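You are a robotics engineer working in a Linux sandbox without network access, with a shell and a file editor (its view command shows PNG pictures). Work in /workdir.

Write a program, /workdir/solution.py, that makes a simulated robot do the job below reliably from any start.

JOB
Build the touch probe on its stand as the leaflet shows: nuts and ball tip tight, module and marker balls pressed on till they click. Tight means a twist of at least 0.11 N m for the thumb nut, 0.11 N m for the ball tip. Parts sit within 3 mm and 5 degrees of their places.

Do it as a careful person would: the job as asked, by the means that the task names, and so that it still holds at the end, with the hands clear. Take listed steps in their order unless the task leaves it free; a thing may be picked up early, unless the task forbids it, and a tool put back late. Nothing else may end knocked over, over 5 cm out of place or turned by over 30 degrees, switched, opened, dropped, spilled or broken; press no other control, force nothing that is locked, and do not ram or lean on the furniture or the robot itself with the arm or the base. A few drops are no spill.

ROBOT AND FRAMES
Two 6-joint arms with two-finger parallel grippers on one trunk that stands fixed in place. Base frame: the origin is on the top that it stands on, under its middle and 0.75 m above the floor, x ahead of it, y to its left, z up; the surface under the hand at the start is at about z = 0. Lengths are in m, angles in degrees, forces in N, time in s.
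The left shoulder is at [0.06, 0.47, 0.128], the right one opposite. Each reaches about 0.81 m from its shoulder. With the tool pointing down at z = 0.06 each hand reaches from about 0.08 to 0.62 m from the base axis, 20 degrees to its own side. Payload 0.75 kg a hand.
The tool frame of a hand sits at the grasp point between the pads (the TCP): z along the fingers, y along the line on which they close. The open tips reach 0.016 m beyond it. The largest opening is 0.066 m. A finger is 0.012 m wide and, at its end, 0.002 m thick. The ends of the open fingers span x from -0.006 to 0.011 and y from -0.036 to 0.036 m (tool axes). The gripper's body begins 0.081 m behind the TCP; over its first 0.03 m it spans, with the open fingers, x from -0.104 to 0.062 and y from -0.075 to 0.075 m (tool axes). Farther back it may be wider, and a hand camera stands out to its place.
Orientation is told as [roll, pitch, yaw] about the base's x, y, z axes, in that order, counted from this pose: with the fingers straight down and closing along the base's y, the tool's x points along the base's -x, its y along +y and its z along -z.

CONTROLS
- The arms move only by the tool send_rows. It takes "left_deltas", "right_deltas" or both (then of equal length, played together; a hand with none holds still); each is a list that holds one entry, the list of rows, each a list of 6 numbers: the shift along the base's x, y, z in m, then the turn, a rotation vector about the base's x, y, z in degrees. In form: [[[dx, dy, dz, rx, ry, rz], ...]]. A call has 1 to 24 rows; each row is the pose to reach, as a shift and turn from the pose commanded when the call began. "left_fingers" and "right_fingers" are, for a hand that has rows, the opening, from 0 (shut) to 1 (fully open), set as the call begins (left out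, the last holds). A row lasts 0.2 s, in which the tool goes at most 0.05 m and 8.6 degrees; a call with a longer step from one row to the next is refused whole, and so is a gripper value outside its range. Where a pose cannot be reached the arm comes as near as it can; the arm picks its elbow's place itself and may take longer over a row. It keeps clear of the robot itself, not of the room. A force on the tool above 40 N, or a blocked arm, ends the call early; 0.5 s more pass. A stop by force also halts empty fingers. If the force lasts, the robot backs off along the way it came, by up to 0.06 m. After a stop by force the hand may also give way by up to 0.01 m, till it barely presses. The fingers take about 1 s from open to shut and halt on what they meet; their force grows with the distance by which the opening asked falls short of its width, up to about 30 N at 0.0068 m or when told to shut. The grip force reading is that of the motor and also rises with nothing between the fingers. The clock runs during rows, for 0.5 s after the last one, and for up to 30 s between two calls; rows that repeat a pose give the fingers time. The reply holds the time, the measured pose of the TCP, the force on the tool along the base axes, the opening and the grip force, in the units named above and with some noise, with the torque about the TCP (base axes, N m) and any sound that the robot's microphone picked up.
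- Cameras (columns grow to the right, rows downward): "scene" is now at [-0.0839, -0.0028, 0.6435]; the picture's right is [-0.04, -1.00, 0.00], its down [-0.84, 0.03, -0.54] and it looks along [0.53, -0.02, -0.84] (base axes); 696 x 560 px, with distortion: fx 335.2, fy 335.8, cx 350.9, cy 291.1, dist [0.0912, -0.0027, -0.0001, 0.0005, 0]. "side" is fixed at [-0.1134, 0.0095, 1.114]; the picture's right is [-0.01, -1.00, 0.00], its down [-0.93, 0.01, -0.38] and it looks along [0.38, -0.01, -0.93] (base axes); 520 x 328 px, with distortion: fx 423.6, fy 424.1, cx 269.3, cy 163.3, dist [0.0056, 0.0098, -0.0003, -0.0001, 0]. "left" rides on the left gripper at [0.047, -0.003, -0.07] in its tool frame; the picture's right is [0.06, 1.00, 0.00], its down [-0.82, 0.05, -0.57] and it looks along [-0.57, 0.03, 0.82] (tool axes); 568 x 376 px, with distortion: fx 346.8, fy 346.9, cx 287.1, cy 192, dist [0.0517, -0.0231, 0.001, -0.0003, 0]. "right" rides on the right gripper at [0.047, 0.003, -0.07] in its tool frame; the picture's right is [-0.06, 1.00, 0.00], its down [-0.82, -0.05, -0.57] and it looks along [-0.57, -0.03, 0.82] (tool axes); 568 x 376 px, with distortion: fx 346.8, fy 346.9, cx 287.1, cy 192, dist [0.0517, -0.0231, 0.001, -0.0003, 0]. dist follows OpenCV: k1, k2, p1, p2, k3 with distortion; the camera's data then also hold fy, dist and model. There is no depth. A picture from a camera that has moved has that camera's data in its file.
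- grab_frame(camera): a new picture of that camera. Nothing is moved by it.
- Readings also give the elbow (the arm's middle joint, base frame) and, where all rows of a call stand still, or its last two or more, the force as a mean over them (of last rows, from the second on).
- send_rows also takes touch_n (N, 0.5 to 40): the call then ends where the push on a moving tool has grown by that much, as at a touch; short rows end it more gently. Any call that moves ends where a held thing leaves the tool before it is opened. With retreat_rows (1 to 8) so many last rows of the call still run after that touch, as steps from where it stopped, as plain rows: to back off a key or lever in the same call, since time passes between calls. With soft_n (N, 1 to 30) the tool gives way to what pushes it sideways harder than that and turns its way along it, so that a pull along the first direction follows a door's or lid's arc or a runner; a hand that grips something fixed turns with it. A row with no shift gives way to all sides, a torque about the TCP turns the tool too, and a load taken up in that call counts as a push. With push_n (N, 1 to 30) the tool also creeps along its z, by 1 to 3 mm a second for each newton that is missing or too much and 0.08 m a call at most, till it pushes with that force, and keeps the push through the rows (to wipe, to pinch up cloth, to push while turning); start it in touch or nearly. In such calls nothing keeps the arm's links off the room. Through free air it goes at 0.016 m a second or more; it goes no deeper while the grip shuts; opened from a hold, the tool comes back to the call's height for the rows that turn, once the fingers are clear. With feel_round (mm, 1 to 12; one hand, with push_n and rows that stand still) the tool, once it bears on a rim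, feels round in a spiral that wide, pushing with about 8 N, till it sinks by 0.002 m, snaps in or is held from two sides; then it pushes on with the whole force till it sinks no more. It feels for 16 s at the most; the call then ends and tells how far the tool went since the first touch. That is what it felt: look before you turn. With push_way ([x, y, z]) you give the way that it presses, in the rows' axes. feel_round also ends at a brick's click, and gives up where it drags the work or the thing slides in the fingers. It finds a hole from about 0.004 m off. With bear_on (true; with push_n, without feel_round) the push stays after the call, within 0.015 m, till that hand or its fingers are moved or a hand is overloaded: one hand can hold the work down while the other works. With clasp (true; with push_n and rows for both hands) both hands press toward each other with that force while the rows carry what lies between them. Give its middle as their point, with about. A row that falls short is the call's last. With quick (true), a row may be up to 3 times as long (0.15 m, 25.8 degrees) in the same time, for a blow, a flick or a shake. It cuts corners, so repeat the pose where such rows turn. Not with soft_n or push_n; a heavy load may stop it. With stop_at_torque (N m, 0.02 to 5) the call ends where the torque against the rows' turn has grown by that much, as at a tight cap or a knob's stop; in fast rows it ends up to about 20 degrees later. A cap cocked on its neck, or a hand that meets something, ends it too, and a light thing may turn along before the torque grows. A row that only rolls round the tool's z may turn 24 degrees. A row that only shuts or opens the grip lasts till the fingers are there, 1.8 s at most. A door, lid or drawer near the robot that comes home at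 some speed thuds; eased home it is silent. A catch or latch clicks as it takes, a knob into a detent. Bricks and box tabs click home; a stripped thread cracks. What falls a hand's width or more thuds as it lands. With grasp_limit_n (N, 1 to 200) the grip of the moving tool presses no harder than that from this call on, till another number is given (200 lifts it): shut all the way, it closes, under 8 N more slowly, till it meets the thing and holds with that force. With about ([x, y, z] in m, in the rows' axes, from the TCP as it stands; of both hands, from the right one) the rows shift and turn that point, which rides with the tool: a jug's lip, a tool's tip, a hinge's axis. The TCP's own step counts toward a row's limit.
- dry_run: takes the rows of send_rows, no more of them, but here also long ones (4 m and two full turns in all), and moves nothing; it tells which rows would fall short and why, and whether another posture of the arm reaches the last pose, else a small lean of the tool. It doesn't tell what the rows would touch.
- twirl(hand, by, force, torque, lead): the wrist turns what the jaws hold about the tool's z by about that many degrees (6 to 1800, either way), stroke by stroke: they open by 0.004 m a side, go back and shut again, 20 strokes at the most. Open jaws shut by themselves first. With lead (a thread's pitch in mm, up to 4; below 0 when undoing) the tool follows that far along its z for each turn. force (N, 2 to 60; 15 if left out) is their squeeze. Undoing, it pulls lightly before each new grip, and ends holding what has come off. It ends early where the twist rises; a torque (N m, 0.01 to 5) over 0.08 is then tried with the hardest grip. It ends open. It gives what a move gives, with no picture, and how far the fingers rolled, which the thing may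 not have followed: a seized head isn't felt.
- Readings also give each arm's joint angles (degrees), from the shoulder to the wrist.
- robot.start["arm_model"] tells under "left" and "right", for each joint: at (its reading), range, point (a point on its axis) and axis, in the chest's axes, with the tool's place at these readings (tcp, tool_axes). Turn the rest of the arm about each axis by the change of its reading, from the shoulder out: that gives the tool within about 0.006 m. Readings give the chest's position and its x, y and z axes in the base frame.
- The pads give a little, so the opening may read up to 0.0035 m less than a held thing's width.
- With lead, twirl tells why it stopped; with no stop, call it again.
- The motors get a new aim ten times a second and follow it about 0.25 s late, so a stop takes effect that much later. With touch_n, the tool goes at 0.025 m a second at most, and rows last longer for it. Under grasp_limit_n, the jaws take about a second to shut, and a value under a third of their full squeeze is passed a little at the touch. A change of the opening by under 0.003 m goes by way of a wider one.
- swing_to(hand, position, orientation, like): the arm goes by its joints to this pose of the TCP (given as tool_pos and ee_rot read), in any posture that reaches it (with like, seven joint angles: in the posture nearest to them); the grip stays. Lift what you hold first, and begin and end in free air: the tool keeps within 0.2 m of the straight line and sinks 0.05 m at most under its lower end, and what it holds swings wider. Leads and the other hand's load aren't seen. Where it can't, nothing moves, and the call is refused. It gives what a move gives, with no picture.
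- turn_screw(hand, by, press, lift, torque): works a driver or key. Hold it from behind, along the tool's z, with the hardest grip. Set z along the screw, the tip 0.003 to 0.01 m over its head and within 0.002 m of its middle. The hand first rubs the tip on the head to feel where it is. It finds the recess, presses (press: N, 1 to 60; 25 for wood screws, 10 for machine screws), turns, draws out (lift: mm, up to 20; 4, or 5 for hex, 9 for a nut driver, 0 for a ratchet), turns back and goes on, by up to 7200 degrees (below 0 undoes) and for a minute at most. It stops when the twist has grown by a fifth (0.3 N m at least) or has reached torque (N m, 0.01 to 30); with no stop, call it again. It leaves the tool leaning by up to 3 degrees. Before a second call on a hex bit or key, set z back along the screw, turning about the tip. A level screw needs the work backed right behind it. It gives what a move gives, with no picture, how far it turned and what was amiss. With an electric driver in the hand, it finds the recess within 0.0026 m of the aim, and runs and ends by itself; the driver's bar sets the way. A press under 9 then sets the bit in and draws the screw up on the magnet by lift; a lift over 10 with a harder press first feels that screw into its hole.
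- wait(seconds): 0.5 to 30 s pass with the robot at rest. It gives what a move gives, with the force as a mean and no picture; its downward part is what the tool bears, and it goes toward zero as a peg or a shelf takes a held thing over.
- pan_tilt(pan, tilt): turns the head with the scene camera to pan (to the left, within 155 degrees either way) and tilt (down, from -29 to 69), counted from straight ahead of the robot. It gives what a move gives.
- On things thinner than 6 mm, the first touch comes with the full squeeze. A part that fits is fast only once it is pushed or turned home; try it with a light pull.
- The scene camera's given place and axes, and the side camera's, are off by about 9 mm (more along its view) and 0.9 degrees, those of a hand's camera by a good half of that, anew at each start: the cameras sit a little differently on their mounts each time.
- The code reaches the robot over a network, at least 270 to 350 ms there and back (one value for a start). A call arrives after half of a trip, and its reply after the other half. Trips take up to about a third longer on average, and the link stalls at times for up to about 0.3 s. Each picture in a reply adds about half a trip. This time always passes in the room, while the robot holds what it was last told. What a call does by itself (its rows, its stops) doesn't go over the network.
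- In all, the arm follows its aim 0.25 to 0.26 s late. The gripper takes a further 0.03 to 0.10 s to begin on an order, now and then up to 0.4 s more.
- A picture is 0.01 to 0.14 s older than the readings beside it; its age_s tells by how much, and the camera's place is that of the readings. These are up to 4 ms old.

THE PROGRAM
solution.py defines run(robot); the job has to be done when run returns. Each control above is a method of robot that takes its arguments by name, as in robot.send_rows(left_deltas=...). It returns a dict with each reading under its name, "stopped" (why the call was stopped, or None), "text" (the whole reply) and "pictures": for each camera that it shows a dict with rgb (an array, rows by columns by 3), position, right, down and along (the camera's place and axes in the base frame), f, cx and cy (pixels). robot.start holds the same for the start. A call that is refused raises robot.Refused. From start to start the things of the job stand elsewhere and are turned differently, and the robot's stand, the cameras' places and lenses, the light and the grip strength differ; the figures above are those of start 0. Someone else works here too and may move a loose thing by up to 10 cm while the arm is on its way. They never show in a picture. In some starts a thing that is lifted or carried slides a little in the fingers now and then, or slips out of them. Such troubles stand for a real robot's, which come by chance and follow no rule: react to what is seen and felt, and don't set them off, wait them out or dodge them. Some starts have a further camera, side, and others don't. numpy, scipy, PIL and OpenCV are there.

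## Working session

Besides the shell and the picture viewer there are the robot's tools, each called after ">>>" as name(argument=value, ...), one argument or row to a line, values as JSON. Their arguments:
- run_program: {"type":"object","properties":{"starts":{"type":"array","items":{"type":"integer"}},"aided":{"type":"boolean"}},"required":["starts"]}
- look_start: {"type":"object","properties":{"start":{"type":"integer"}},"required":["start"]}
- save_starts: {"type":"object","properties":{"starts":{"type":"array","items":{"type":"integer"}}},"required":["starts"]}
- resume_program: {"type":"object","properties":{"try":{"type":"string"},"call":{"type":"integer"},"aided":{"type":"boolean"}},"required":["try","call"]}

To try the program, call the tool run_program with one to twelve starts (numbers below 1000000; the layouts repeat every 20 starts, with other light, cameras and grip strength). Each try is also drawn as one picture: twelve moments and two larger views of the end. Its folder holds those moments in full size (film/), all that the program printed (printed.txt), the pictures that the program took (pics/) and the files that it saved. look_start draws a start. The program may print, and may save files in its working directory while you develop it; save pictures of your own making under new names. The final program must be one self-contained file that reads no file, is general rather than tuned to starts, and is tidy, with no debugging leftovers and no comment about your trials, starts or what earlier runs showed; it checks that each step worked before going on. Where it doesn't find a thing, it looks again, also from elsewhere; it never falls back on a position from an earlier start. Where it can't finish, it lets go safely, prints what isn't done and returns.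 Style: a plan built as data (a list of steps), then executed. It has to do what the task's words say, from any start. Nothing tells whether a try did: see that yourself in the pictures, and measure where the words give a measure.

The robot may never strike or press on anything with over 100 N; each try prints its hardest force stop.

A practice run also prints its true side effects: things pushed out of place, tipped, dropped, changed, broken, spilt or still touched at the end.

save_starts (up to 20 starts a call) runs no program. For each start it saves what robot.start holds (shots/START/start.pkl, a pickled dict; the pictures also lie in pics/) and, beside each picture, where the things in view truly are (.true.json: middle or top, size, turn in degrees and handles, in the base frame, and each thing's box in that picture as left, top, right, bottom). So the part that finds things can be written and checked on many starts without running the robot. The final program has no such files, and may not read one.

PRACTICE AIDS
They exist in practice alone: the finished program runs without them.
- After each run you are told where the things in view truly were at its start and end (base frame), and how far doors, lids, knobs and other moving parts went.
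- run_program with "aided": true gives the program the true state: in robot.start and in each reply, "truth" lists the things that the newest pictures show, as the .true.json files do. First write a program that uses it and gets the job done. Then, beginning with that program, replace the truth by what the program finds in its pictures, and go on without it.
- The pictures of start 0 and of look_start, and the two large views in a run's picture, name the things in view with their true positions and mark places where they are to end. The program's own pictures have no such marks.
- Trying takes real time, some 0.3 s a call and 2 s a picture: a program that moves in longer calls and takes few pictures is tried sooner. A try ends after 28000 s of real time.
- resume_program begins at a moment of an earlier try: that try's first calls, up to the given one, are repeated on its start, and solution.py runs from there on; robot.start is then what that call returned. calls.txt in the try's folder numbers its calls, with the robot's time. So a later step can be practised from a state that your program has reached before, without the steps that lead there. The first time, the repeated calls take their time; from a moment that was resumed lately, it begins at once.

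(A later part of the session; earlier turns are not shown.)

```bash
cd /workdir && cat src/d_vision.py src/e_arm.py
```

```text
from c_parts import *

# ---------------------------------------------------------------- pictures

FINGER_COVER = np.array([[8.1, 0, 16.3], [8.3, 1.7, 14.3], [17.6, 22.5, -32], [23.3, 20, -43.7],
                         [23.3, 60, -43.7], [-25, 90, -46], [-24, 6, -46], [-1.7, -0.2, 14.6]])
SCORE = attrgetter("score")
Trace = namedtuple("Trace", "points pixels normals weights patches areas colours")


def doubts(place, lean, spin=None):
    """The covariance of a pose in base axes, from its likely errors of place, lean and spin."""
    return np.diag(np.r_[np.ones(3) * place, lean, lean, lean if spin is None else spin] ** 2)


class Picture:
    """A camera's picture, with the means to match shapes against it."""

    def __init__(self, shot, pose=None):
        self.rgb = np.asarray(shot["rgb"], np.uint8)
        self.focal = np.array([shot["f"], shot.get("fy", shot["f"])])
        self.centre = np.array([shot["cx"], shot["cy"]])
        self.lens = np.array(shot.get("dist", np.zeros(5)), float)
        self.pose = frame(1000 * np.array(shot["position"]), shot["along"], shot["right"]) if pose is None else pose
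        self.clear = np.ones(self.rgb.shape[:2], np.uint8)

    @property
    def eye(self):
        return self.pose[:3, 3]

    def cover_fingers(self, tool, opening):
        for side in (-1, 1):
            outline = self.pixels(moved(tool, (FINGER_COVER + opening / 2 * Y) * [1, side, 1]))
            cv2.fillPoly(self.clear, [np.round(outline).astype(np.int32)], 0)
        self.clear = cv2.erode(self.clear, np.ones((5, 5), np.uint8))

    def pixels(self, points):
        local = (points - self.eye) @ self.pose[:3, :3]
        flat = local[..., :2] / np.maximum(local[..., 2:], 1)
        square = np.minimum(np.sum(flat ** 2, -1, keepdims=True), 2.5)
        return flat * (1 + square * (self.lens[0] + square * self.lens[1])) * self.focal + self.centre

    def ground(self, pixels, height):
        """Where the rays through the pixels reach a height."""
        matrix = np.array([[self.focal[0], 0, self.centre[0]], [0, self.focal[1], self.centre[1]], [0, 0, 1]])
        flat = cv2.undistortPoints(np.asarray(pixels, float).reshape(-1, 1, 2), matrix, self.lens)[:, 0]
        rays = np.c_[flat, np.ones(len(flat))] @ self.pose[:3, :3].T
        return self.eye + rays * (height - self.eye[2]) / np.minimum(rays[:, 2:], -0.01)

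    def scale(self, point):
        """Pixels to the millimetre at a point."""
        return self.focal[0] / max((point - self.eye) @ self.pose[:3, 2], 1)

    def shows(self, points, others=()):
        """Which of the points lie in the picture, hidden neither by the fingers nor by other things."""
        column, row = np.round(self.pixels(points)).astype(int).T
        shown = (column > 2) & (column < self.clear.shape[1] - 3) & (row > 2) & (row < self.clear.shape[0] - 3)
        shown[shown] = self.clear[row[shown], column[shown]] > 0
        for other in others:
            near = shown & (norm(np.cross(unit(points - self.eye), other.middle - self.eye)) < other.kind.shape.size)
            if near.any():
                shown[near] = ~other.hides(self.eye, points[near], 0.3)
        return shown

    @cached_property
    def cast(self):
        """The camera's colour cast, taken from the white table cloth."""
        colours = self.rgb[self.clear > 0][::7] + 1.0
        low, high = np.percentile(colours[:, 2], [75, 93])
        cloth = np.median(colours[(colours[:, 2] >= low) & (colours[:, 2] <= high)], 0)
        return cloth / cloth.mean()

    @cached_property
    def smooth(self):
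        """The picture, rid of some noise and scaled so that the table cloth is grey and about 200 bright."""
        image = cv2.GaussianBlur((self.rgb / self.cast).astype(np.float32), (0, 0), 0.6)
        return image * np.float32(200 / (np.percentile(image[self.clear > 0][::7].max(1), 85) + 1))

    def grain(self, blur):
        """The direction of the edges, as cosine and sine of twice its angle; zero where there are none."""
        blurred = cv2.GaussianBlur(self.smooth, (0, 0), blur)
        across, down = cv2.Sobel(blurred, -1, 1, 0) / 8, cv2.Sobel(blurred, -1, 0, 1) / 8
        a, b, c = (across ** 2).mean(2), (down ** 2).mean(2), (across * down).mean(2)
        return np.array([a - b, 2 * c]) / (a + b + (blurred.mean(2) + 30) / np.float32(18 * blur))

    @cached_property
    def layers(self):
        """The coarse grain, followed by how much each pixel looks like each colour."""
        return np.concatenate([(100 * self.grain(1.3)).astype(np.int8), colour_layers(self.smooth / 200)]) * (self.clear > 0)

    def trace(self, thing, others=()):
        """The edges of a thing that should show (points, pixels, normals, weights), and its patches."""
        edges, weights, patches, areas, colours = thing.kind.shape.aspect(moved(inv(thing.pose), self.eye))
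        points, patches = moved(thing.pose, edges[:, :3]), moved(thing.pose, patches)
        edge_shown, patch_shown = np.split(
            self.shows(np.r_[points, patches], [other for other in others if other is not thing]), [len(points)])
        points, ahead = points[edge_shown], 0.1 * edges[edge_shown, 3:] @ thing.pose[:3, :3].T
        pixels = self.pixels(points)
        runs = self.pixels(points + ahead) - pixels
        foreshortened = np.minimum(norm(runs) / (0.08 * self.scale(thing.middle)), 1)
        return Trace(points, pixels, unit(runs)[:, ::-1] * [-1, 1], weights[edge_shown] * foreshortened,
                     self.pixels(patches[patch_shown]), areas[patch_shown], colours[patch_shown])

    def tally(self, layers, pixels, weights, reach):
        """The weighted sum of the layers' values at the pixels, for every shift within reach."""
        spots = np.round(pixels[:, ::-1]).astype(int)
        low, high, shape = spots.min(0) - reach, spots.max(0) + reach + 1, np.array(self.clear.shape)
        inside = tuple(slice(a, b) for a, b in zip(np.maximum(low, 0), high))
        padding = np.maximum([-low, high - shape], 0).T.ravel()
        total = 0
        for layer in set(layers):
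            kernel = np.zeros(high - low - 2 * reach, np.float32)
            np.add.at(kernel, tuple((spots[layers == layer] - low - reach).T), weights[layers == layer])
            window = cv2.copyMakeBorder(self.layers[layer][inside].astype(np.float32), *padding, cv2.BORDER_CONSTANT)
            total = total + cv2.matchTemplate(window, kernel, cv2.TM_CCORR) / 100
        return total

    def scores(self, thing, offsets, others=(), play=0.0):
        """How well a thing's edges and colours match at each of some offsets, give or take the play."""
        trace = self.trace(thing, others)
        if len(trace.pixels) < 12 or not len(trace.patches):
            return np.zeros(len(offsets))
        a, b = trace.normals.T
        share = trace.weights / (trace.weights.sum() + 6)
        totals = np.sqrt(np.bincount(trace.colours, trace.areas))
        shifts = np.round(self.pixels(thing.middle + offsets) - self.pixels(thing.middle)).astype(int).clip(-700, 700)
        reach = np.abs(shifts).max() + 2
        edges = self.tally(np.repeat([0, 1], len(share)), np.r_[trace.pixels, trace.pixels],
                           np.r_[share * (a * a - b * b), share * 2 * a * b], reach)
        tint = self.tally(trace.colours + 2, trace.patches, trace.areas / totals[trace.colours] / totals.sum(), reach)
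        scores = (0.1 + 0.9 * edges) * (0.6 + 0.4 * tint)
        scores = cv2.dilate(scores, np.ones((1 + 2 * round(play * self.scale(thing.middle)),) * 2, np.uint8))
        return scores[shifts[:, 1] + reach, shifts[:, 0] + reach]

    def edge_offsets(self, pixels, normals, reach):
        """How far along each normal the likeliest edge lies, and how clear it is."""
        steps = np.arange(-int(2 * reach) - 2, int(2 * reach) + 3) / 2
        profile = 0
        for aside in (-1.2, 0, 1.2):
            spots = (pixels + aside * normals[:, ::-1] * [-1, 1])[:, None] + normals[:, None] * steps[:, None]
            profile = profile + cv2.remap(self.smooth, spots.astype(np.float32), None, cv2.INTER_CUBIC,
                                          borderMode=cv2.BORDER_REPLICATE) / 3
        slope = norm(profile[:, 2:] - profile[:, :-2]) / np.sqrt((profile.mean((1, 2))[:, None] + 30) / 55)
        before, here, after, steps = slope[:, :-2], slope[:, 1:-1], slope[:, 2:], steps[2:-2]
        merit = ((here >= before) & (here > after) & (here > 2)) * np.sqrt(here) * np.exp(-(steps / reach) ** 2)
        best = np.arange(len(pixels)), merit.argmax(1)
        between = (before - after)[best] / np.minimum((before - 2 * here + after)[best], -1e-6) / 4
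        return steps[best[1]] + np.clip(between, -1, 1), (merit[best] > 0) * here[best] ** 2 / (here[best] ** 2 + 16)

    def fit(self, things, doubt, others=(), reach=4.0, pivot=None):
        """The motion that lays the things' edges on those of the picture, the doubt left, and the share that fits."""
        pivot = things[0].middle if pivot is None else pivot
        others = [other for other in others if other not in things]
        step, prior = np.zeros(6), np.linalg.inv(doubt)
        for span in np.geomspace(reach, 1.5, 7):
            shifted = [Thing(thing.kind, about(pivot, step) @ thing.pose) for thing in things]
            traces = [self.trace(thing, shifted + others) for thing in shifted]
            points, pixels, normals, weights = (np.concatenate([trace[i] for trace in traces]) for i in range(4))
            if len(points) < 12:
                return np.eye(4), doubt, 0.0
            offsets, clarity = self.edge_offsets(pixels, normals, span)
            trust = weights * clarity / (1 + (3 * offsets / span) ** 2) ** 2 / (0.5 * span) ** 2
            rates = np.array([np.sum((self.pixels(moved(about(pivot + step[:3], way), points)) - pixels) * normals, 1)
                              for way in 0.01 * np.eye(6)]) / 0.01
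            known = prior + (rates * trust) @ rates.T
            step = step + np.linalg.solve(known, rates @ (trust * offsets) - prior @ step)
        fitting = weights * np.sqrt(clarity) * np.exp(-(offsets / 1.1) ** 2)
        return about(pivot, step), np.linalg.inv(known), fitting.sum() / (weights.sum() + 3)


def colour_layers(image):
    """How much each pixel looks like each colour, from -100 to 100."""
    def rising(value, low, high):
        return np.clip(200 * (value - low) / (high - low) - 100, -100, 100).astype(np.int8)

    logs, bright = np.log(image + 0.08), image.max(2)
    red, blue = logs[..., 0] - logs[..., 1], logs[..., 2] - logs[..., 1]
    grey = rising(np.hypot(red, blue), 0.3, 0.12)
    tests = {DARK: [rising(bright, 0.65, 0.35), grey],
             METAL: [75 + rising(bright, 1.0, 0.65) // 4, rising(bright, 0.08, 0.25), np.maximum(grey, -50)],
             WHITE: [rising(bright, 0.4, 0.7), grey],
             TEAL: [rising(red, -0.05, -0.3), rising(blue, -0.25, -0.1), rising(blue, 0.3, 0.15)],
             GREEN: [rising(red, -0.05, -0.25), rising(blue, -0.08, -0.25)],
             RED: [rising(red, 0.35, 0.65), rising(red + blue, 0.1, 0.4)],
             BRASS: [rising(blue, -0.35, -0.6), rising(red, -0.1, 0.05)],
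             BLUE: [rising(blue, -0.05, 0.2), rising(blue + red, -0.25, -0.05)],
             WOOD: [rising(red - blue, 0.12, 0.3), rising(bright, 0.2, 0.5)]}
    return np.array([np.min(tests[colour], 0) for colour in sorted(tests)])


def matches(kind, poses, pictures, reach, heights=(0,), others=(), play=0.0):
    """Shifts a kind of thing from each pose to where the pictures match it best; the best comes first."""
    scale = max(picture.scale(poses[0][:3, 3]) for picture in pictures)
    across = np.linspace(-reach, reach, 2 * min(int(reach * scale) + 1, 70) + 1)
    offsets = np.stack(np.meshgrid(across, across, heights), -1).reshape(-1, 3)
    straying = 0.01 * (norm(offsets) / (reach + 1)) ** 2
    found = []
    for pose in poses:
        scores = np.mean([picture.scores(Thing(kind, pose), offsets, others, play) for picture in pictures], 0)
        found.append(Thing(kind, shift(*offsets[np.argmax(scores - straying)]) @ pose, scores.max()))
    return sorted(found, key=lambda thing: -thing.score)
from d_vision import *

# ---------------------------------------------------------------- arms
# Joint angles are counted from the arm stretched level along the base's x axis: waist, shoulder,
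# elbow, forearm roll, wrist pitch and wrist roll.

JOINT_LOW = np.array([-165, -175, 21, -165, 14, -165])
JOINT_HIGH = np.array([165, -12, 150, 165, 121, 165])
STICTION = np.array([0.09, 0.75, 0.2, 0.12, 0.1, 0.1])  # how far a moving joint trails its command
SAG = np.array([0, -0.8, -0.4, 0, 0, 0])  # how far the command has to lead a joint for the arm's weight
STIFFNESS = np.array([43, 265, 227, 78, 37, 10.4])  # newton metres to the radian
LIFTING, SWING = np.array([0, -2, 0, 0, 0, 0]), np.array([0.5, 0, -0.6, 0.6, 0.9, 0.6])
LANDING_LAG = -np.sign(LIFTING + SWING) * STICTION
ROLL = np.eye(6)[5]
WIDEST = 66.0
FINGER_TIP = 15.5
TOUCH, BLOCKED = 5.5, 16  # forces, in newtons, that tell of a touch and of something in the way
ROW_UNITS = np.array([0.001, 0.001, 0.001, 1, 1, 1])


class Mishap(Exception):
    """A move was stopped, or the hand lost what it held."""


class Linkage:
    """The kinematics of one arm."""

    def __init__(self, start, side):
        model = start["arm_model"][side]
        points = 1000 * (np.array(model["point"] + [model["tcp"]]) + start["chest position"])[[1, 3, 5, 7]]
        self.shoulder = points[0]
        self.upper, self.fore, self.hand = np.linalg.norm(np.diff(points, axis=0), axis=1)

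    def frames(self, q):
        elbow = shift(*self.shoulder) @ spun(2, q[0]) @ spun(1, q[1]) @ shift(self.upper)
        wrist = elbow @ spun(1, q[2]) @ shift(self.fore)
        tool = wrist @ spun(0, q[3]) @ spun(1, q[4]) @ spun(0, q[5]) @ shift(self.hand) @ spun(1, 90)
        return elbow, wrist, tool

    def tool(self, q):
        return self.frames(q)[2]

    def solve(self, pose):
        """The joint angles for a tool pose, with the elbow up; they may lie outside the joints' range."""
        reach = pose[:3, 3] - self.hand * pose[:3, 2] - self.shoulder
        bend = np.arccos(np.clip((reach @ reach - self.upper ** 2 - self.fore ** 2)
                                 / (2 * self.upper * self.fore), -1, 1))
        rise = (np.arctan2(reach[2], np.hypot(*reach[:2]))
                + np.arctan2(self.fore * np.sin(bend), self.upper + self.fore * np.cos(bend)))
        rest = spun(1, (rise - bend) / RAD) @ spun(2, -bearing(reach)) @ pose @ spun(1, -90)
        return np.array([bearing(reach) * RAD, -rise, bend, np.arctan2(rest[1, 0], -rest[2, 0]),
                         np.arccos(np.clip(rest[0, 0], -1, 1)), np.arctan2(rest[0, 1], rest[0, 2])]) / RAD

    def leeway(self, q, opening):
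        """About how many degrees the joints are from the end of their range, or the hand from the robot's body."""
        spare = np.minimum(q - JOINT_LOW, JOINT_HIGH - q).min()
        if spare < 0:
            return spare
        balls = hand_balls(round(opening))
        centres = moved(self.tool(q), balls[:, :3])
        from_base = outside(norm((centres - self.shoulder)[:, :2]) - 110, np.abs(centres[:, 2] - 70))
        from_mast = norm(centres[:, :2]) - 30
        return min(spare, (np.minimum(from_base, from_mast) - balls[:, 3] - 12).min() / 3)


@lru_cache(maxsize=None)
def hand_balls(opening):
    """Balls (centre and radius, in the tool's frame) that fill the hand."""
    finger = []
    for depth, count in ((1.2, 4), (4, 4), (8, 4), (13, 4), (19, 3), (27, 3), (37, 3), (50, 3), (68, 2)):
        radius, inner = 0.9 + 0.175 * min(depth, 58), opening / 2 + 0.1 * min(depth, 50)
        back, front = -1.5 - 0.365 * min(depth, 58), 8.4 + 0.28 * min(depth, 58)
        for size, number in [(radius, count)] + [(2.5, 2)] * (radius > 3):
            finger += [[x, inner + size, FINGER_TIP - depth, size] for x in np.linspace(back + size, front - size, number)]
    rail = [[x, y, -97, 16] for x in (-7, 7) for y in range(-60, 61, 20)]
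    rail += [[x, y, -87, 6] for x in (-15, 15) for y in (-69, 69)]
    camera = [[49, 0, -74, 19], [63, -14, -66, 9], [63, 14, -66, 9], [35, 0, -92, 10]]
    bracket = [[-50, 0, -120, 20], [-84, -9, -114, 22], [-84, 9, -114, 22]]
    wrist = [[0, 0, z, 34] for z in (-130, -165, -200)]
    return np.r_[finger, np.array(finger) * [1, -1, 1, 1], rail, camera, bracket, wrist]


class Arm:
    """One arm with its hand camera. Poses are true ones: the readings as corrected by calibration."""

    def __init__(self, robot, side):
        self.robot, self.side = robot, side
        self.linkage = Linkage(robot.start, side)
        self.clicked = False  # whether a catch was heard to take, and not to come loose since
        self.read(robot.start)
        self.sag, self.landings = SAG, 0
        self.aim, self.astray = self.q + SAG, True  # the commanded joint angles, and whether the robot's differ
        self.given_mount = inv(self.linkage.tool(self.q)) @ Picture(robot.start["pictures"][side]).pose
        self.set_errors(np.zeros(18))
        self.load, self.grip = None, None
        self.casts = []

    def set_errors(self, errors):
        """Takes the errors of the joints' zeros, of the camera's mount and of the shoulder's place."""
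        self.offsets = errors[:6]
        self.mount = self.given_mount @ nudge(errors[6:12])
        self.footing = about(self.linkage.shoulder, errors[12:])

    def tool(self, q):
        return self.footing @ self.linkage.tool(q + self.offsets)

    def solve(self, pose):
        return self.linkage.solve(inv(self.footing) @ pose) - self.offsets

    def nearest(self, pose):
        """Joint angles within their range that come near to a pose."""
        q = self.solve(pose)
        return np.clip(q + max(JOINT_LOW[2] - q[2], 0) * np.array([0, -0.5, 1, 0, -0.5, 0]), JOINT_LOW, JOINT_HIGH)

    @property
    def pose(self):
        return self.tool(self.q)

    @property
    def holding(self):
        return self.load is not None and self.opening > 3

    @property
    def push(self):
        """The force with which the hand bears down."""
        return self.force[2]

    @property
    def yaw(self):
        """The way in which the hand camera looks."""
        return bearing(-self.pose[:3, 0])

    def balls(self, q, opening):
        """Balls that fill the hand and the forearm at these joint angles."""
        elbow, wrist, tool = (self.footing @ link for link in self.linkage.frames(q + self.offsets))
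        hand = hand_balls(round(opening))
        forearm = np.c_[np.linspace(elbow[:3, 3], wrist[:3, 3], 6)[2:-1], np.full(3, 38)]
        return np.r_[np.c_[moved(tool, hand[:, :3]), hand[:, 3]], forearm]

    def read(self, reply):
        pose = shift(*(1000 * np.array(reply[self.side + "_tool_pos"])))
        pose[:3, :3] = Rotation.from_euler("xyz", reply[self.side + "_ee_rot"], degrees=True).as_matrix()
        self.q = self.linkage.solve(pose @ DOWN)
        self.opening = 1000 * reply[self.side + "_opening"]
        self.force = np.array(reply[self.side + "_ft_force"])
        sound = str(reply.get("heard"))
        self.clicked = "pop" not in sound and (self.clicked or "snap" in sound or "click" in sound)
        self.reply = reply
        if reply.get("stopped") or "out of reach" in reply["text"]:
            self.aim, self.astray = self.q + SAG, True

    def renew_aim(self):
        """Tells the robot the commanded pose, from which it counts the rows."""
        pose, self.astray = self.linkage.tool(self.aim), False
        angles = Rotation.from_matrix((pose @ inv(DOWN))[:3, :3]).as_euler("xyz", degrees=True)
        try:
            self.read(self.robot.swing_to(hand=self.side, position=(pose[:3, 3] / 1000).tolist(),
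                                          orientation=angles.tolist(), like=self.reply[self.side + "_joint angles"]))
        except self.robot.Refused:
            self.astray = True

    def send(self, aims, opening=None, **options):
        """Plays a list of commanded joint angles as rows; tells whether they ran without the stop asked for."""
        fingers = {} if opening is None else {self.side + "_fingers": float(np.clip(opening / WIDEST, 0, 1))}
        while len(aims):
            if self.astray:
                self.renew_aim()
            aims = [row for start, end in zip([self.aim, *aims], aims) for row in self.rows_between(start, end)]
            start, batch, aims = self.linkage.tool(self.aim), aims[:24], aims[24:]
            rows = [(step_between(start, self.linkage.tool(aim)) * ROW_UNITS).tolist() for aim in batch]
            reply = self.robot.send_rows(**{self.side + "_deltas": [rows]}, **fingers, **options)
            stopped, self.aim = reply["stopped"], batch[-1]
            self.read(reply)
            if (self.load and not self.holding) or (stopped and not options):
                raise Mishap
            if stopped:
                return False
        return True

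    def rows_between(self, start, end):
        """Splits a step into ones that a row may take."""
        if np.allclose(start[:5], end[:5]):
            count = 1 + int(abs(end[5] - start[5]) / 23)
        else:
            step = step_between(self.linkage.tool(start), self.linkage.tool(end))
            count = 1 + int(max(norm(step[:3]) / 45, max(norm(step[3:]), np.abs(end - start).max() / 2) / 8.2))
        stops = np.linspace(start, end, 1 + count)
        return [end] if count == 1 else [row for pair in zip(stops, stops[1:]) for row in self.rows_between(*pair)]

    def paced(self, way, pace):
        """Rows along a way through joint angles, with a gentle start and end."""
        fine = np.concatenate([np.linspace(a, b, 12) for a, b in zip(way, way[1:])])
        poses = [self.linkage.tool(q) for q in fine]
        steps = np.array([step_between(a, b) for a, b in zip(poses, poses[1:])])
        length = np.r_[0, np.cumsum(np.maximum(norm(steps[:, :3]) / pace, norm(steps[:, 3:]) / 8) + 1e-9)]
        speeds = np.full(1, 0.25)
        while speeds.sum() < length[-1]:
            count = np.arange(len(speeds) + 1)
            speeds = np.minimum(np.minimum(0.4 * (count + 1), 0.3 * (count[::-1] + 0.7)), 1)
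        marks = np.cumsum(speeds) * length[-1] / speeds.sum()
        return list(np.array([np.interp(marks, length, joint) for joint in fine.T]).T)

    def move(self, way, opening=None, pace=45.0):
        """Goes by way of the given joint angles, with commands that allow for the joints' friction."""
        change = way[-1] - (self.q if len(way) == 1 else way[-2])
        lead = self.sag + np.where(np.abs(change) > 0.03, np.sign(change) * STICTION, 0)
        self.landings = 0
        self.send(self.paced([self.aim] + [q + lead for q in way], pace), opening)

    def back_off(self, offset, opening=None):
        """Goes a short way in a straight line."""
        shares = np.linspace(0, 1, 2 + int(norm(offset) / 14))
        self.move([self.nearest(shift(*(share * offset)) @ self.pose) for share in shares], opening, 12)

    def advance(self, pose):
        """Goes to a pose along the fingers' direction, in stages that tell how far the joints lag."""
        for back in (90, 55, 28, 0):
            wanted = self.nearest(pose @ shift(z=-back))
            self.move([wanted], pace=12)
            self.sag = self.sag + 0.7 * (wanted - self.q).clip(-1, 1)

    def land(self, pose, opening=None, free=True):
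        """Swings up and comes straight down to a pose; returns by how much the fingertips miss it.

        The joints then always arrive from the same side, so they lag much as they did the last time.
        Where the way may not be free, only the miss to the side tells of that lag.
        """
        rows = [self.nearest(shift(z=16 * share) @ pose) + share * LIFTING + self.sag + LANDING_LAG
                for share in (1, 0.7, 0.45, 0.27, 0.14, 0.06, 0)]
        self.send(rows[:1] * (1 if self.push < TOUCH - 1 else 4) + [rows[0] + SWING] * 2 + rows, opening)
        miss = moved(self.pose, FINGER_TIP * Z) - moved(pose, FINGER_TIP * Z)
        self.landings += 1
        if self.astray or (free and norm(self.force) > BLOCKED):
            raise Mishap
        if free:
            self.sag = self.sag + max(self.landings ** -0.7, 0.4) * (self.nearest(pose) - self.q)
        else:
            self.sag = self.sag + 0.35 * (self.solve(shift(*-miss[:2].clip(-2, 2)) @ self.pose) - self.q)
        self.sag = self.sag.clip(SAG - 1.8, SAG + 1.8)
        return miss

    def lower(self, depth):
        """Goes on straight down."""
        way = [self.aim + self.solve(shift(z=-down) @ self.pose) - self.q for down in np.linspace(0, depth, 4)]
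        self.send(self.paced(way, 5))

    def press(self, spot, force):
        """Presses down by so many newtons more with a spot of the tool."""
        heights = np.array([moved(self.tool(self.q + joint), spot)[2] for joint in 0.01 * np.eye(6)])
        levers = (heights - moved(self.pose, spot)[2]) / (0.01 * RAD) / 1000
        self.send(np.linspace(self.aim, self.aim - force * levers / STIFFNESS / RAD, 4)[1:])

    def relax(self, lag=0.0):
        """Takes the strain out of the arm, but for some lag of the joints."""
        self.send(np.linspace(self.aim, self.q + self.sag + lag, 4)[1:])

    def set_fingers(self, opening, **options):
        self.send([self.aim] * 2, opening, **options)

    def look(self):
        picture = Picture(self.robot.grab_frame(camera=self.side)["pictures"][self.side])
        picture.arm, picture.q = self, self.linkage.solve(picture.pose @ inv(self.given_mount))
        self.q = picture.q
        picture.pose = self.pose @ self.mount
        picture.cover_fingers(self.pose, self.opening)
        self.casts = (self.casts + [picture.cast])[:15]
        picture.cast = np.median(self.casts, 0)
        return picture
```

```bash
cd /workdir && cat src/f_world.py src/h_survey.py
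```

```text
from e_arm import *

# ---------------------------------------------------------------- the workplace

WORK_DEPTH, TABLE_DEPTH = 215, 350  # the room behind the stand's middle, before and between the obstacles
MAST = Kind("mast", Shape([Cone(DARK, 58, 0, 25), Cone(DARK, 25, 25, 700)]))
ARM_BASE = Kind("arm base", Shape([Cone(DARK, 107, 0, 82), Cone(DARK, 75, 82, 150)]))
CAMERA, LINE_OF_SIGHT = np.array([47, 0, -70]), np.array([-0.53, 0, 0.848])  # in the tool's frame


def view_pose(point, yaw, lean, spot):
    """The tool pose that has a point at a spot of its frame. A lean above zero makes the camera look steeper."""
    return shift(*point) @ spun(2, yaw) @ spun(1, lean) @ DOWN @ shift(*-np.asarray(spot, float))


class World:
    """What stands where, and how to move among it."""

    def __init__(self, robot):
        self.robot = robot
        self.arms = [Arm(robot, side) for side in ("left", "right")]
        self.fixtures = [Thing(MAST, np.eye(4))] + [Thing(ARM_BASE, shift(*arm.linkage.shoulder[:2]))
                                                    for arm in self.arms]
        self.stand, self.parts, self.boards, self.obstacles = None, [], [], []
        self.seat = None  # the one that is being filled
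        self.phantoms = []  # things that weren't there on a closer look
        self.fallen = set()  # the kinds of which a part has been out of the hand where it wasn't meant to be
        self.leads = []  # places round which to look for missing parts
        self.tried = []  # the tool poses in which a hand has gone for a part
        self.busy = set(self.arms)
        self.chance = np.random.default_rng(0)

    @property
    def assembly(self):
        return [part for part in self.parts if part.seat or part is self.stand]

    @property
    def loose(self):
        return [part for part in self.parts if part not in self.assembly]

    def latched(self, seat):
        """Whether the catch of the seat being filled, if it has one, is heard to hold."""
        return not seat.press or any(arm.clicked for arm in self.arms)

    def lacking(self, kind):
        return KIT[kind] - sum(part.kind is kind for part in self.parts)

    def lose(self, part):
        self.parts.remove(part)
        self.leads.append(part.middle)

    def host(self, seat):
        return next(part for part in self.assembly if part.kind is seat.host)

    def place(self, seat, height=0.0):
        return shift(z=height) @ self.host(seat).pose @ seat.pose

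    def perches(self, kind, point, within):
        """The poses in which a part may rest in the seat being filled and on its entry, if that is near a point."""
        heights = (self.seat.rest, self.seat.entry) if self.seat and self.seat.kind is kind else ()
        poses = [self.place(self.seat, height) for height in heights]
        return [pose for pose in poses if norm((pose[:3, 3] - point)[:2]) < within]

    def whim(self, size):
        """A random amount, so that a thing tried again isn't tried in just the same way."""
        return self.chance.uniform(-size, size)

    def nearest_arm(self, point):
        return min(self.arms, key=lambda arm: norm(point - arm.linkage.shoulder))

    def floor(self, point):
        """The height of the table, board or level of the stand at a point."""
        column = point * [1, 1, 0] + np.arange(0, 65, 0.5)[:, None] * Z
        return max([0] + [column[thing.distance(column) < 0.2, 2].max(initial=0) for thing in self.boards + self.assembly
                          if max(norm((point - thing.middle)[:2]), 40) < thing.kind.shape.radius])

    def hovering(self, thing):
        """How far a thing seems to be above the floor beneath it."""
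        feet = [min(moved(thing.pose, solid.corners), key=Z.dot) for solid in thing.kind.shape.solids]
        return min(foot[2] - self.floor(foot) for foot in feet)

    def gaps(self, balls, ignore=()):
        """The gap between a set of balls and each thing, the table first. Obstacles get a wider berth."""
        gaps = [(balls[:, 2] - balls[:, 3]).min()]
        for thing in self.fixtures + self.obstacles + self.boards + self.parts:
            near = balls[norm(balls[:, :3] - thing.middle) - balls[:, 3] < thing.kind.shape.size + 40]
            gap = (thing.distance(near[:, :3]) - near[:, 3]).min() if len(near) and thing not in ignore else np.inf
            gaps.append(0.6 * gap - 4 if thing in self.obstacles else gap)
        return np.array(gaps)

    def overreach(self, balls):
        """How far the balls that are low enough to meet something reach beyond the room that is known."""
        low = balls[balls[:, 2] - balls[:, 3] < 270]
        if self.stand is None or not len(low):
            return 0.0
        known = TABLE_DEPTH if len(self.obstacles) == len(OBSTACLES) else WORK_DEPTH
        return max((low[:, 0] + low[:, 3]).max() - self.stand.pose[0, 3] - known, 0.0)

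    def swept(self, arm, way, opening):
        """The balls of the hand and of its load all along a way."""
        stops = [way[0]] + [q for a, b in zip(way, way[1:])
                            for q in np.linspace(a, b, 2 + int(np.abs(b - a) @ [0.6, 0.6, 0.4, 0.3, 0.3, 0.1]))[1:]]
        balls = [arm.balls(q, opening) for q in stops]
        if arm.load:
            corners = moved(arm.grip, arm.load.kind.shape.corners[::3])
            balls += [np.c_[moved(arm.tool(q), corners), np.zeros(len(corners))] for q in stops]
        return np.concatenate(balls)

    def travel(self, arm, pose, opening=None):
        """Takes the tool to a pose by the lowest way that is clear, after parking the other arm."""
        self.clear_hands(arm)
        self.busy = {arm}
        self.fly(arm, pose, opening)

    def clear_hands(self, but=None):
        """Parks the arms."""
        for arm in self.arms:
            if arm in self.busy and arm is not but:
                x, y, _ = arm.linkage.shoulder
                self.fly(arm, shift(x + 190, y, 260) @ DOWN)
                self.busy.remove(arm)
        return True

    def fly(self, arm, pose, opening=None):
        ends = [arm.q, arm.nearest(pose)]
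        widest, ignore = max(arm.opening, opening or 0), [arm.load]
        at_ends = np.concatenate([self.swept(arm, [q], widest) for q in ends])
        wanted = np.minimum(self.gaps(at_ends, ignore) - 2, 18)
        heights = [arm.linkage.frames(q)[1][2, 3] for q in ends]
        for height in [0, *np.arange(min(heights) + 40, 480, 40), 480]:
            rise, fall = ([arm.nearest(shift(z=z) @ arm.tool(q))
                           for z in np.linspace(0, max(height - start, 0), 4)[1:] if z > 0]
                          for q, start in zip(ends, heights))
            way = [*rise, *fall[::-1], ends[1]]
            balls = self.swept(arm, [arm.q] + way, widest)
            if all(self.gaps(balls, ignore) >= wanted) and self.overreach(balls) <= self.overreach(at_ends) + 8:
                break
        arm.move(way, opening)

    def viewpoint(self, arm, point, distance, yaw, lean, suits=None):
        """The reachable view of a point that is nearest to the wished one, or None.

        If it can be, the camera is in a place that suits.
        """
        options = sorted(itertools.product(range(-180, 180, 20), range(-50, 31, 10), (0, 30, 60)),
                         key=lambda option: abs(option[0]) + 2.5 * abs(option[1] - lean) + 2.5 * option[2])
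        for turned, leaned, farther in options:
            pose = view_pose(point, yaw + turned, leaned, CAMERA + (distance + farther) * LINE_OF_SIGHT)
            q = arm.solve(pose)
            if arm.linkage.leeway(q, WIDEST) > 4 and (not suits or suits(moved(pose, CAMERA))):
                balls = arm.balls(q, WIDEST)
                if self.gaps(balls).min() > 14 and not self.overreach(balls):
                    return pose
        return self.viewpoint(arm, point, distance, yaw, lean) if suits else None

    def look_with_head(self):
        return Picture(self.robot.grab_frame(camera="scene")["pictures"]["scene"])

    def look_from(self, arm, pose):
        self.travel(arm, pose, WIDEST)
        return arm.look()

    def look_at(self, arm, point, distance, yaw, lean):
        """A list that holds a picture of a point, or nothing if the arm has no view of it."""
        pose = self.viewpoint(arm, point, distance, yaw, lean)
        return [] if pose is None else [self.look_from(arm, pose)]
from g_calibrate import *

# ---------------------------------------------------------------- finding the parts

SURVEY = (  # where the left hand looks (x, y) and with which yaw; the right hand mirrors it
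    (210, 50, -80), (480, 50, -50), (350, 150, -80), (500, 260, -60), (220, 260, -100), (350, 380, -80),
    (220, 480, -100), (360, 560, -80), (500, 480, -50), (500, 550, 50), (360, 480, 80), (220, 550, 90),
    (220, 320, 90), (360, 260, 70), (510, 350, 30), (490, 120, -10), (210, 90, 20))
TABLE = np.stack(np.meshgrid(np.arange(640.0, 64, -1), np.arange(680.0, -680, -1), [0.0], indexing="ij"), -1)[:, :, 0]
SIGNAL_COLOURS = {MODULE: GREEN, STEM: RED, BUSH: TEAL, NUT: BRASS}
LOOK_ALIKES = (TIP, CELL, MARKER)
ASKEW = (30, 60, 120, 150)  # tilts of a part that has fallen against something
HEIGHT_ERRORS = (-8, -4, 0, 4, 8)
LIKELY, SURE = 0.3, 0.5  # scores of a match that is worth a closer look, and of one that leaves no doubt


def table_map(pictures, images, height, steepness):
    """Lays images, one for each picture, on the table; the greater the steepness, the more steep views count."""
    total, weight = 0, np.zeros(TABLE.shape[:2], np.float32)
    coarse = cv2.resize(TABLE, None, fx=0.125, fy=0.125, interpolation=cv2.INTER_AREA) + height * Z
    for picture, image in zip(pictures, images):
        share = ((picture.eye[2] - height) / norm(coarse - picture.eye)) ** steepness
        pixels, share = (cv2.resize(layer.astype(np.float32), weight.shape[::-1])
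                         for layer in (picture.pixels(coarse), share))
        share *= cv2.remap(picture.clear, pixels, None, cv2.INTER_NEAREST)
        laid = cv2.remap(image, pixels, None, cv2.INTER_LINEAR, borderMode=cv2.BORDER_REPLICATE)
        total, weight = total + np.atleast_3d(laid) * share[..., None], weight + share
    return total / (weight[..., None] + 1e-30), weight > 1e-9


def overview(pictures):
    """A picture of the table as from far above, put together from the given ones."""
    image, seen = table_map(pictures, [picture.smooth for picture in pictures], 8, 20)
    picture = Picture(dict(rgb=image.clip(0, 255), f=10000, cx=0, cy=0), frame(TABLE[0, 0] + 10008 * Z, -Z, -Y))
    picture.smooth, picture.clear = image, cv2.erode(seen.astype(np.uint8), np.ones((5, 5), np.uint8))
    return picture


def oddness(picture):
    """How much each pixel differs from its surroundings."""
    small = cv2.resize(picture.smooth.clip(0, 255).astype(np.uint8), None, fx=0.25, fy=0.25)
    usual = cv2.resize(cv2.medianBlur(small, 13), picture.clear.shape[::-1])
    return np.minimum(np.abs(picture.smooth - usual).max(2), 60) / 60


def peaks(response, least, count):
    """The places on the table where a response is greatest."""
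    response = cv2.GaussianBlur(response.astype(np.float32), (0, 0), 4)
    tops = (response >= cv2.dilate(response, np.ones((15, 15), np.uint8))) & (response > least)
    columns, rows = cv2.connectedComponentsWithStats(tops.astype(np.uint8))[3][1:].astype(int).T
    return TABLE[rows, columns][np.argsort(-response[rows, columns])[:count]]


def spins(kind, pose):
    """A pose in all its turns about its own axis."""
    return [pose @ spun(2, spin) for spin in np.arange(0, kind.period or 1, min(15, 300 / kind.shape.radius))]


def rocked(thing):
    """A thing's poses if something propped it up at one side or another."""
    return [about(thing.middle, np.r_[0, 0, 0, 20 * way]) @ thing.pose for way in heading(np.arange(0, 360, 45))]


def resting_poses(world, kind, point, tilts=None, step=20):
    """Poses in which a kind of thing may rest, with its middle over a point."""
    poses = []
    for lean in tilts or kind.rests:
        if lean % 180:
            turns = [spun(2, yaw) @ spun(1, lean) @ spun(2, spin)
                     for yaw in range(0, 180 if kind.reversible and lean == 90 else 360, step)
                     for spin in range(0, kind.period or 1, 90 if kind.period == 180 else 20)]
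        else:
            turns = spins(kind, spun(1, lean))
        for rotation in turns:
            thing = Thing(kind, rotation)
            poses.append(shift(*(point - thing.middle)[:2], world.floor(point) - thing.bottom) @ rotation)
    return poses


def best_views(world, pictures, point, size, count=3):
    """The pictures that show a place best: near, whole, and from different sides."""
    around = point + size * np.r_[heading(np.arange(0, 360, 60)), [Z]] + 8 * Z
    shown = {picture: picture.shows(around, world.assembly + world.obstacles).mean() for picture in pictures}
    chosen = []
    for _ in range(count):
        def merit(picture):
            apart = min([angle_between(picture.eye - point, other.eye - point) for other in chosen] + [35])
            return shown[picture] ** 3 * (apart + 8) * (min(angle_between(picture.eye - point, Z), 30) + 25) \
                * picture.scale(point) ** 1.5
        left = [picture for picture in pictures if picture not in chosen and shown[picture] > 0.6]
        chosen += sorted(left, key=merit)[-1:]
    return chosen


def overlap(thing, others, slack=12):
    """The share of a thing's core that lies within another thing, give or take some slack in height."""
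    core = moved(thing.pose, 0.5 * (thing.kind.shape.corners[::4] + thing.kind.shape.middle))
    return max([0] + [np.mean(other.distance(core + (other.middle - thing.middle).clip(-slack, slack) * Z) < 0)
                      for other in others])


def clash(world, thing):
    """The share of a thing that would take up the room of what is built already."""
    if tilt(thing.pose) < 10 and world.perches(thing.kind, thing.middle, 6):
        return 0
    return max(overlap(thing, world.assembly, 0), overlap(thing, [one for one in world.assembly if one.kind is thing.kind]))


def large_things(world, above, kind):
    """The best match for a large, flat kind of thing in each stretch of the table."""
    return [matches(kind, resting_poses(world, kind, np.array([340, y, 0]), [0])[::1 + 5 * (kind in (RING, PLATE))],
                    [above], 270 - 0.75 * kind.shape.radius)[0] for y in range(-440, 441, 220)]


def find_boards(world, pictures, above):
    for board in sorted(large_things(world, above, BOARD), key=lambda board: -board.score):
        if board.score > 0.42 and not overlap(board, world.boards):
            board.pose = above.fit([board], np.diag([9, 9, 1e-4, 1e-4, 1e-4, 4]))[0] @ board.pose
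            turns = [board.pose @ spun(2, yaw) for yaw in range(0, 360, 90)]
            near = best_views(world, pictures, board.middle, 90, 4) or [above]
            world.fixtures.append(max((matches(kind, turns, near, 3, play=0.8)[0] for kind in PEGS),
                                      key=lambda pegs: pegs.score))
            world.boards.append(board)


def look_over(world):
    """A picture from the head camera, whose pose is put right by the stand and the boards."""
    world.clear_hands()
    head, stand = world.look_with_head(), world.stand
    head.pose = shift(*(stand.middle - matches(STAND, [stand.pose], [head], 45)[0].middle)) @ head.pose
    for reach in (10, 5):
        head.pose = inv(head.fit([stand, *world.boards], doubts(10, 1), reach=reach)[0]) @ head.pose
    return head


def find_obstacles(world, pictures):
    """Finds what stands behind the work area with the head camera, then more exactly in the hands' pictures."""
    def best_match(kind, x, y, views, reach):
        poses = [shift(x, y) @ spun(2, yaw) @ spun(1, kind.rests[0]) for yaw in OBSTACLES[kind]]
        return matches(kind, poses, views, reach, play=2)[0]

    def refined(guess):
        near = best_views(world, pictures, guess.pose[:3, 3] - 40 * X, 25, 4)
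        guess, doubt = best_match(guess.kind, *guess.pose[:2, 3], near + 2 * [head], 25), doubts([5, 5, 0.1], 0.01, 4)
        for view in 2 * [head, *near]:
            motion, doubt, _ = view.fit([guess], doubt + doubts([1, 1, 0], 0, 0.5), world.obstacles, reach=8)
            guess.pose = motion @ guess.pose
        return matches(guess.kind, [guess.pose], near + 4 * [head], 0, play=2)[0]

    head, world.obstacles = look_over(world), []
    for kind in OBSTACLES:
        guesses = [best_match(kind, world.stand.middle[0] + WORK_DEPTH + x, y, [head], 50)
                   for x in (10, 100) for y in range(-540, 541, 90)]
        best = max(map(refined, sorted(guesses, key=SCORE)[-10:]), key=SCORE)
        if best.score > LIKELY:
            world.obstacles.append(best)


def plausibility(world, thing):
    """A factor for a match's score, by how likely a part is to be found so."""
    fallen, lean = thing.kind in world.fallen, tilt(thing.pose)
    mistaken = sum(thing.kind is phantom.kind and norm(thing.middle - phantom.middle) < 20 for phantom in world.phantoms)
    remote = (thing.middle - world.stand.middle)[0] > WORK_DEPTH
    return (1 if lean < 10 else 0.92 if fallen or lean < 125 else 0.7) * 0.85 ** min(mistaken, 3) * 0.9 ** remote


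def find_parts(world, pictures, above):
    """Adds to the world those parts that it lacks and the pictures show."""
    def places(kind, thorough):
        if kind in SIGNAL_COLOURS:
            layer = above.layers[SIGNAL_COLOURS[kind] + 2].astype(np.float32)
            points = peaks(layer - cv2.morphologyEx(layer, cv2.MORPH_OPEN, np.ones((41, 41))), 30, 16)
        else:
            points = peaks(odd, 0.15, 300) if thorough or not kind.bulky else []
        points = [point for point in points if (point - world.stand.middle)[0] < TABLE_DEPTH
                  and min(thing.distance(point + 10 * Z) for thing in world.parts + world.fixtures[:3]) > 3]
        return points + [thing.middle * [1, 1, 0] for thing in (large_things(world, above, kind) if kind.bulky else [])]

    def on_stand(kind):
        """Places on the stand and close beside it."""
        across = np.arange(-4, 5) * 1.6 * reach(kind)
        grid = np.array(list(itertools.product(across, across, [0])))
        return moved(world.stand.pose, grid[norm(grid) < 80 + kind.shape.size]) * [1, 1, 0]

    def reach(kind):
        return np.clip(0.8 * kind.shape.size, 13, 20)

    def recognise(kind, foot, poses):
        views = best_views(world, pictures, foot, 0.8 * kind.shape.radius, 4)
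        if len(views) < 2:
            return []
        near = [other for other in world.parts + world.obstacles if other.distance(foot) < 100]
        found = matches(kind, poses[::1 + 4 * (kind in (RING, PLATE))], views, reach(kind), HEIGHT_ERRORS, near, 0.8)
        if kind in world.fallen and not kind.bulky and LIKELY - 0.06 < found[0].score < SURE:
            found = matches(kind, rocked(found[0]), views, 5, HEIGHT_ERRORS[1:-1], near, 0.8)[:1] + found
        for thing in found[:10]:
            thing.score *= plausibility(world, thing)
        return sorted(found[:10], key=lambda thing: -thing.score)[:4]

    def candidates(kind, thorough):
        fallen = thorough and kind in world.fallen
        tilts = kind.rests if fallen or (thorough and not kind.bulky) else [0]
        spots = [(point, tilts) for point in places(kind, thorough)]
        spots += [(point, kind.rests + ASKEW) for point in on_stand(kind) if fallen]
        guesses = [(point + world.floor(point) * Z, resting_poses(world, kind, point, leans, 20 if len(leans) < 4 else 30))
                   for point, leans in spots]
        guesses += [(pose[:3, 3], spins(kind, pose)) for pose in world.perches(kind, world.stand.middle, 100)]
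        return [thing for foot, poses in guesses for thing in recognise(kind, foot, poses)]

    odd = table_map(pictures, [oddness(picture) for picture in pictures], 13, 2)[0]
    for thorough in (False, True):
        for kinds in ((RING, PLATE, STAR), SIGNAL_COLOURS, LOOK_ALIKES):
            found = [thing for kind in kinds if world.lacking(kind) for thing in candidates(kind, thorough)]
            for thing in sorted(found, key=lambda thing: -thing.score):
                wanted = thing.score > (LIKELY if thorough else SURE) and world.lacking(thing.kind)
                if wanted and not overlap(thing, world.loose) and not clash(world, thing):
                    world.parts.append(thing)


def survey(world):
    """Looks over the whole table with both hands and finds the loose parts anew."""
    pictures = []
    for arm in sorted(world.arms, key=lambda arm: arm not in world.busy):
        side = np.sign(arm.linkage.shoulder[1])
        for x, y, yaw in SURVEY:
            pictures += world.look_at(arm, np.array([x, side * y, 0]), 300, side * yaw + world.whim(25), 10)
    above = overview(pictures)
    if not world.boards:
        find_boards(world, pictures, above)
    find_obstacles(world, pictures)
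    world.parts = world.assembly
    find_parts(world, pictures, above)
```

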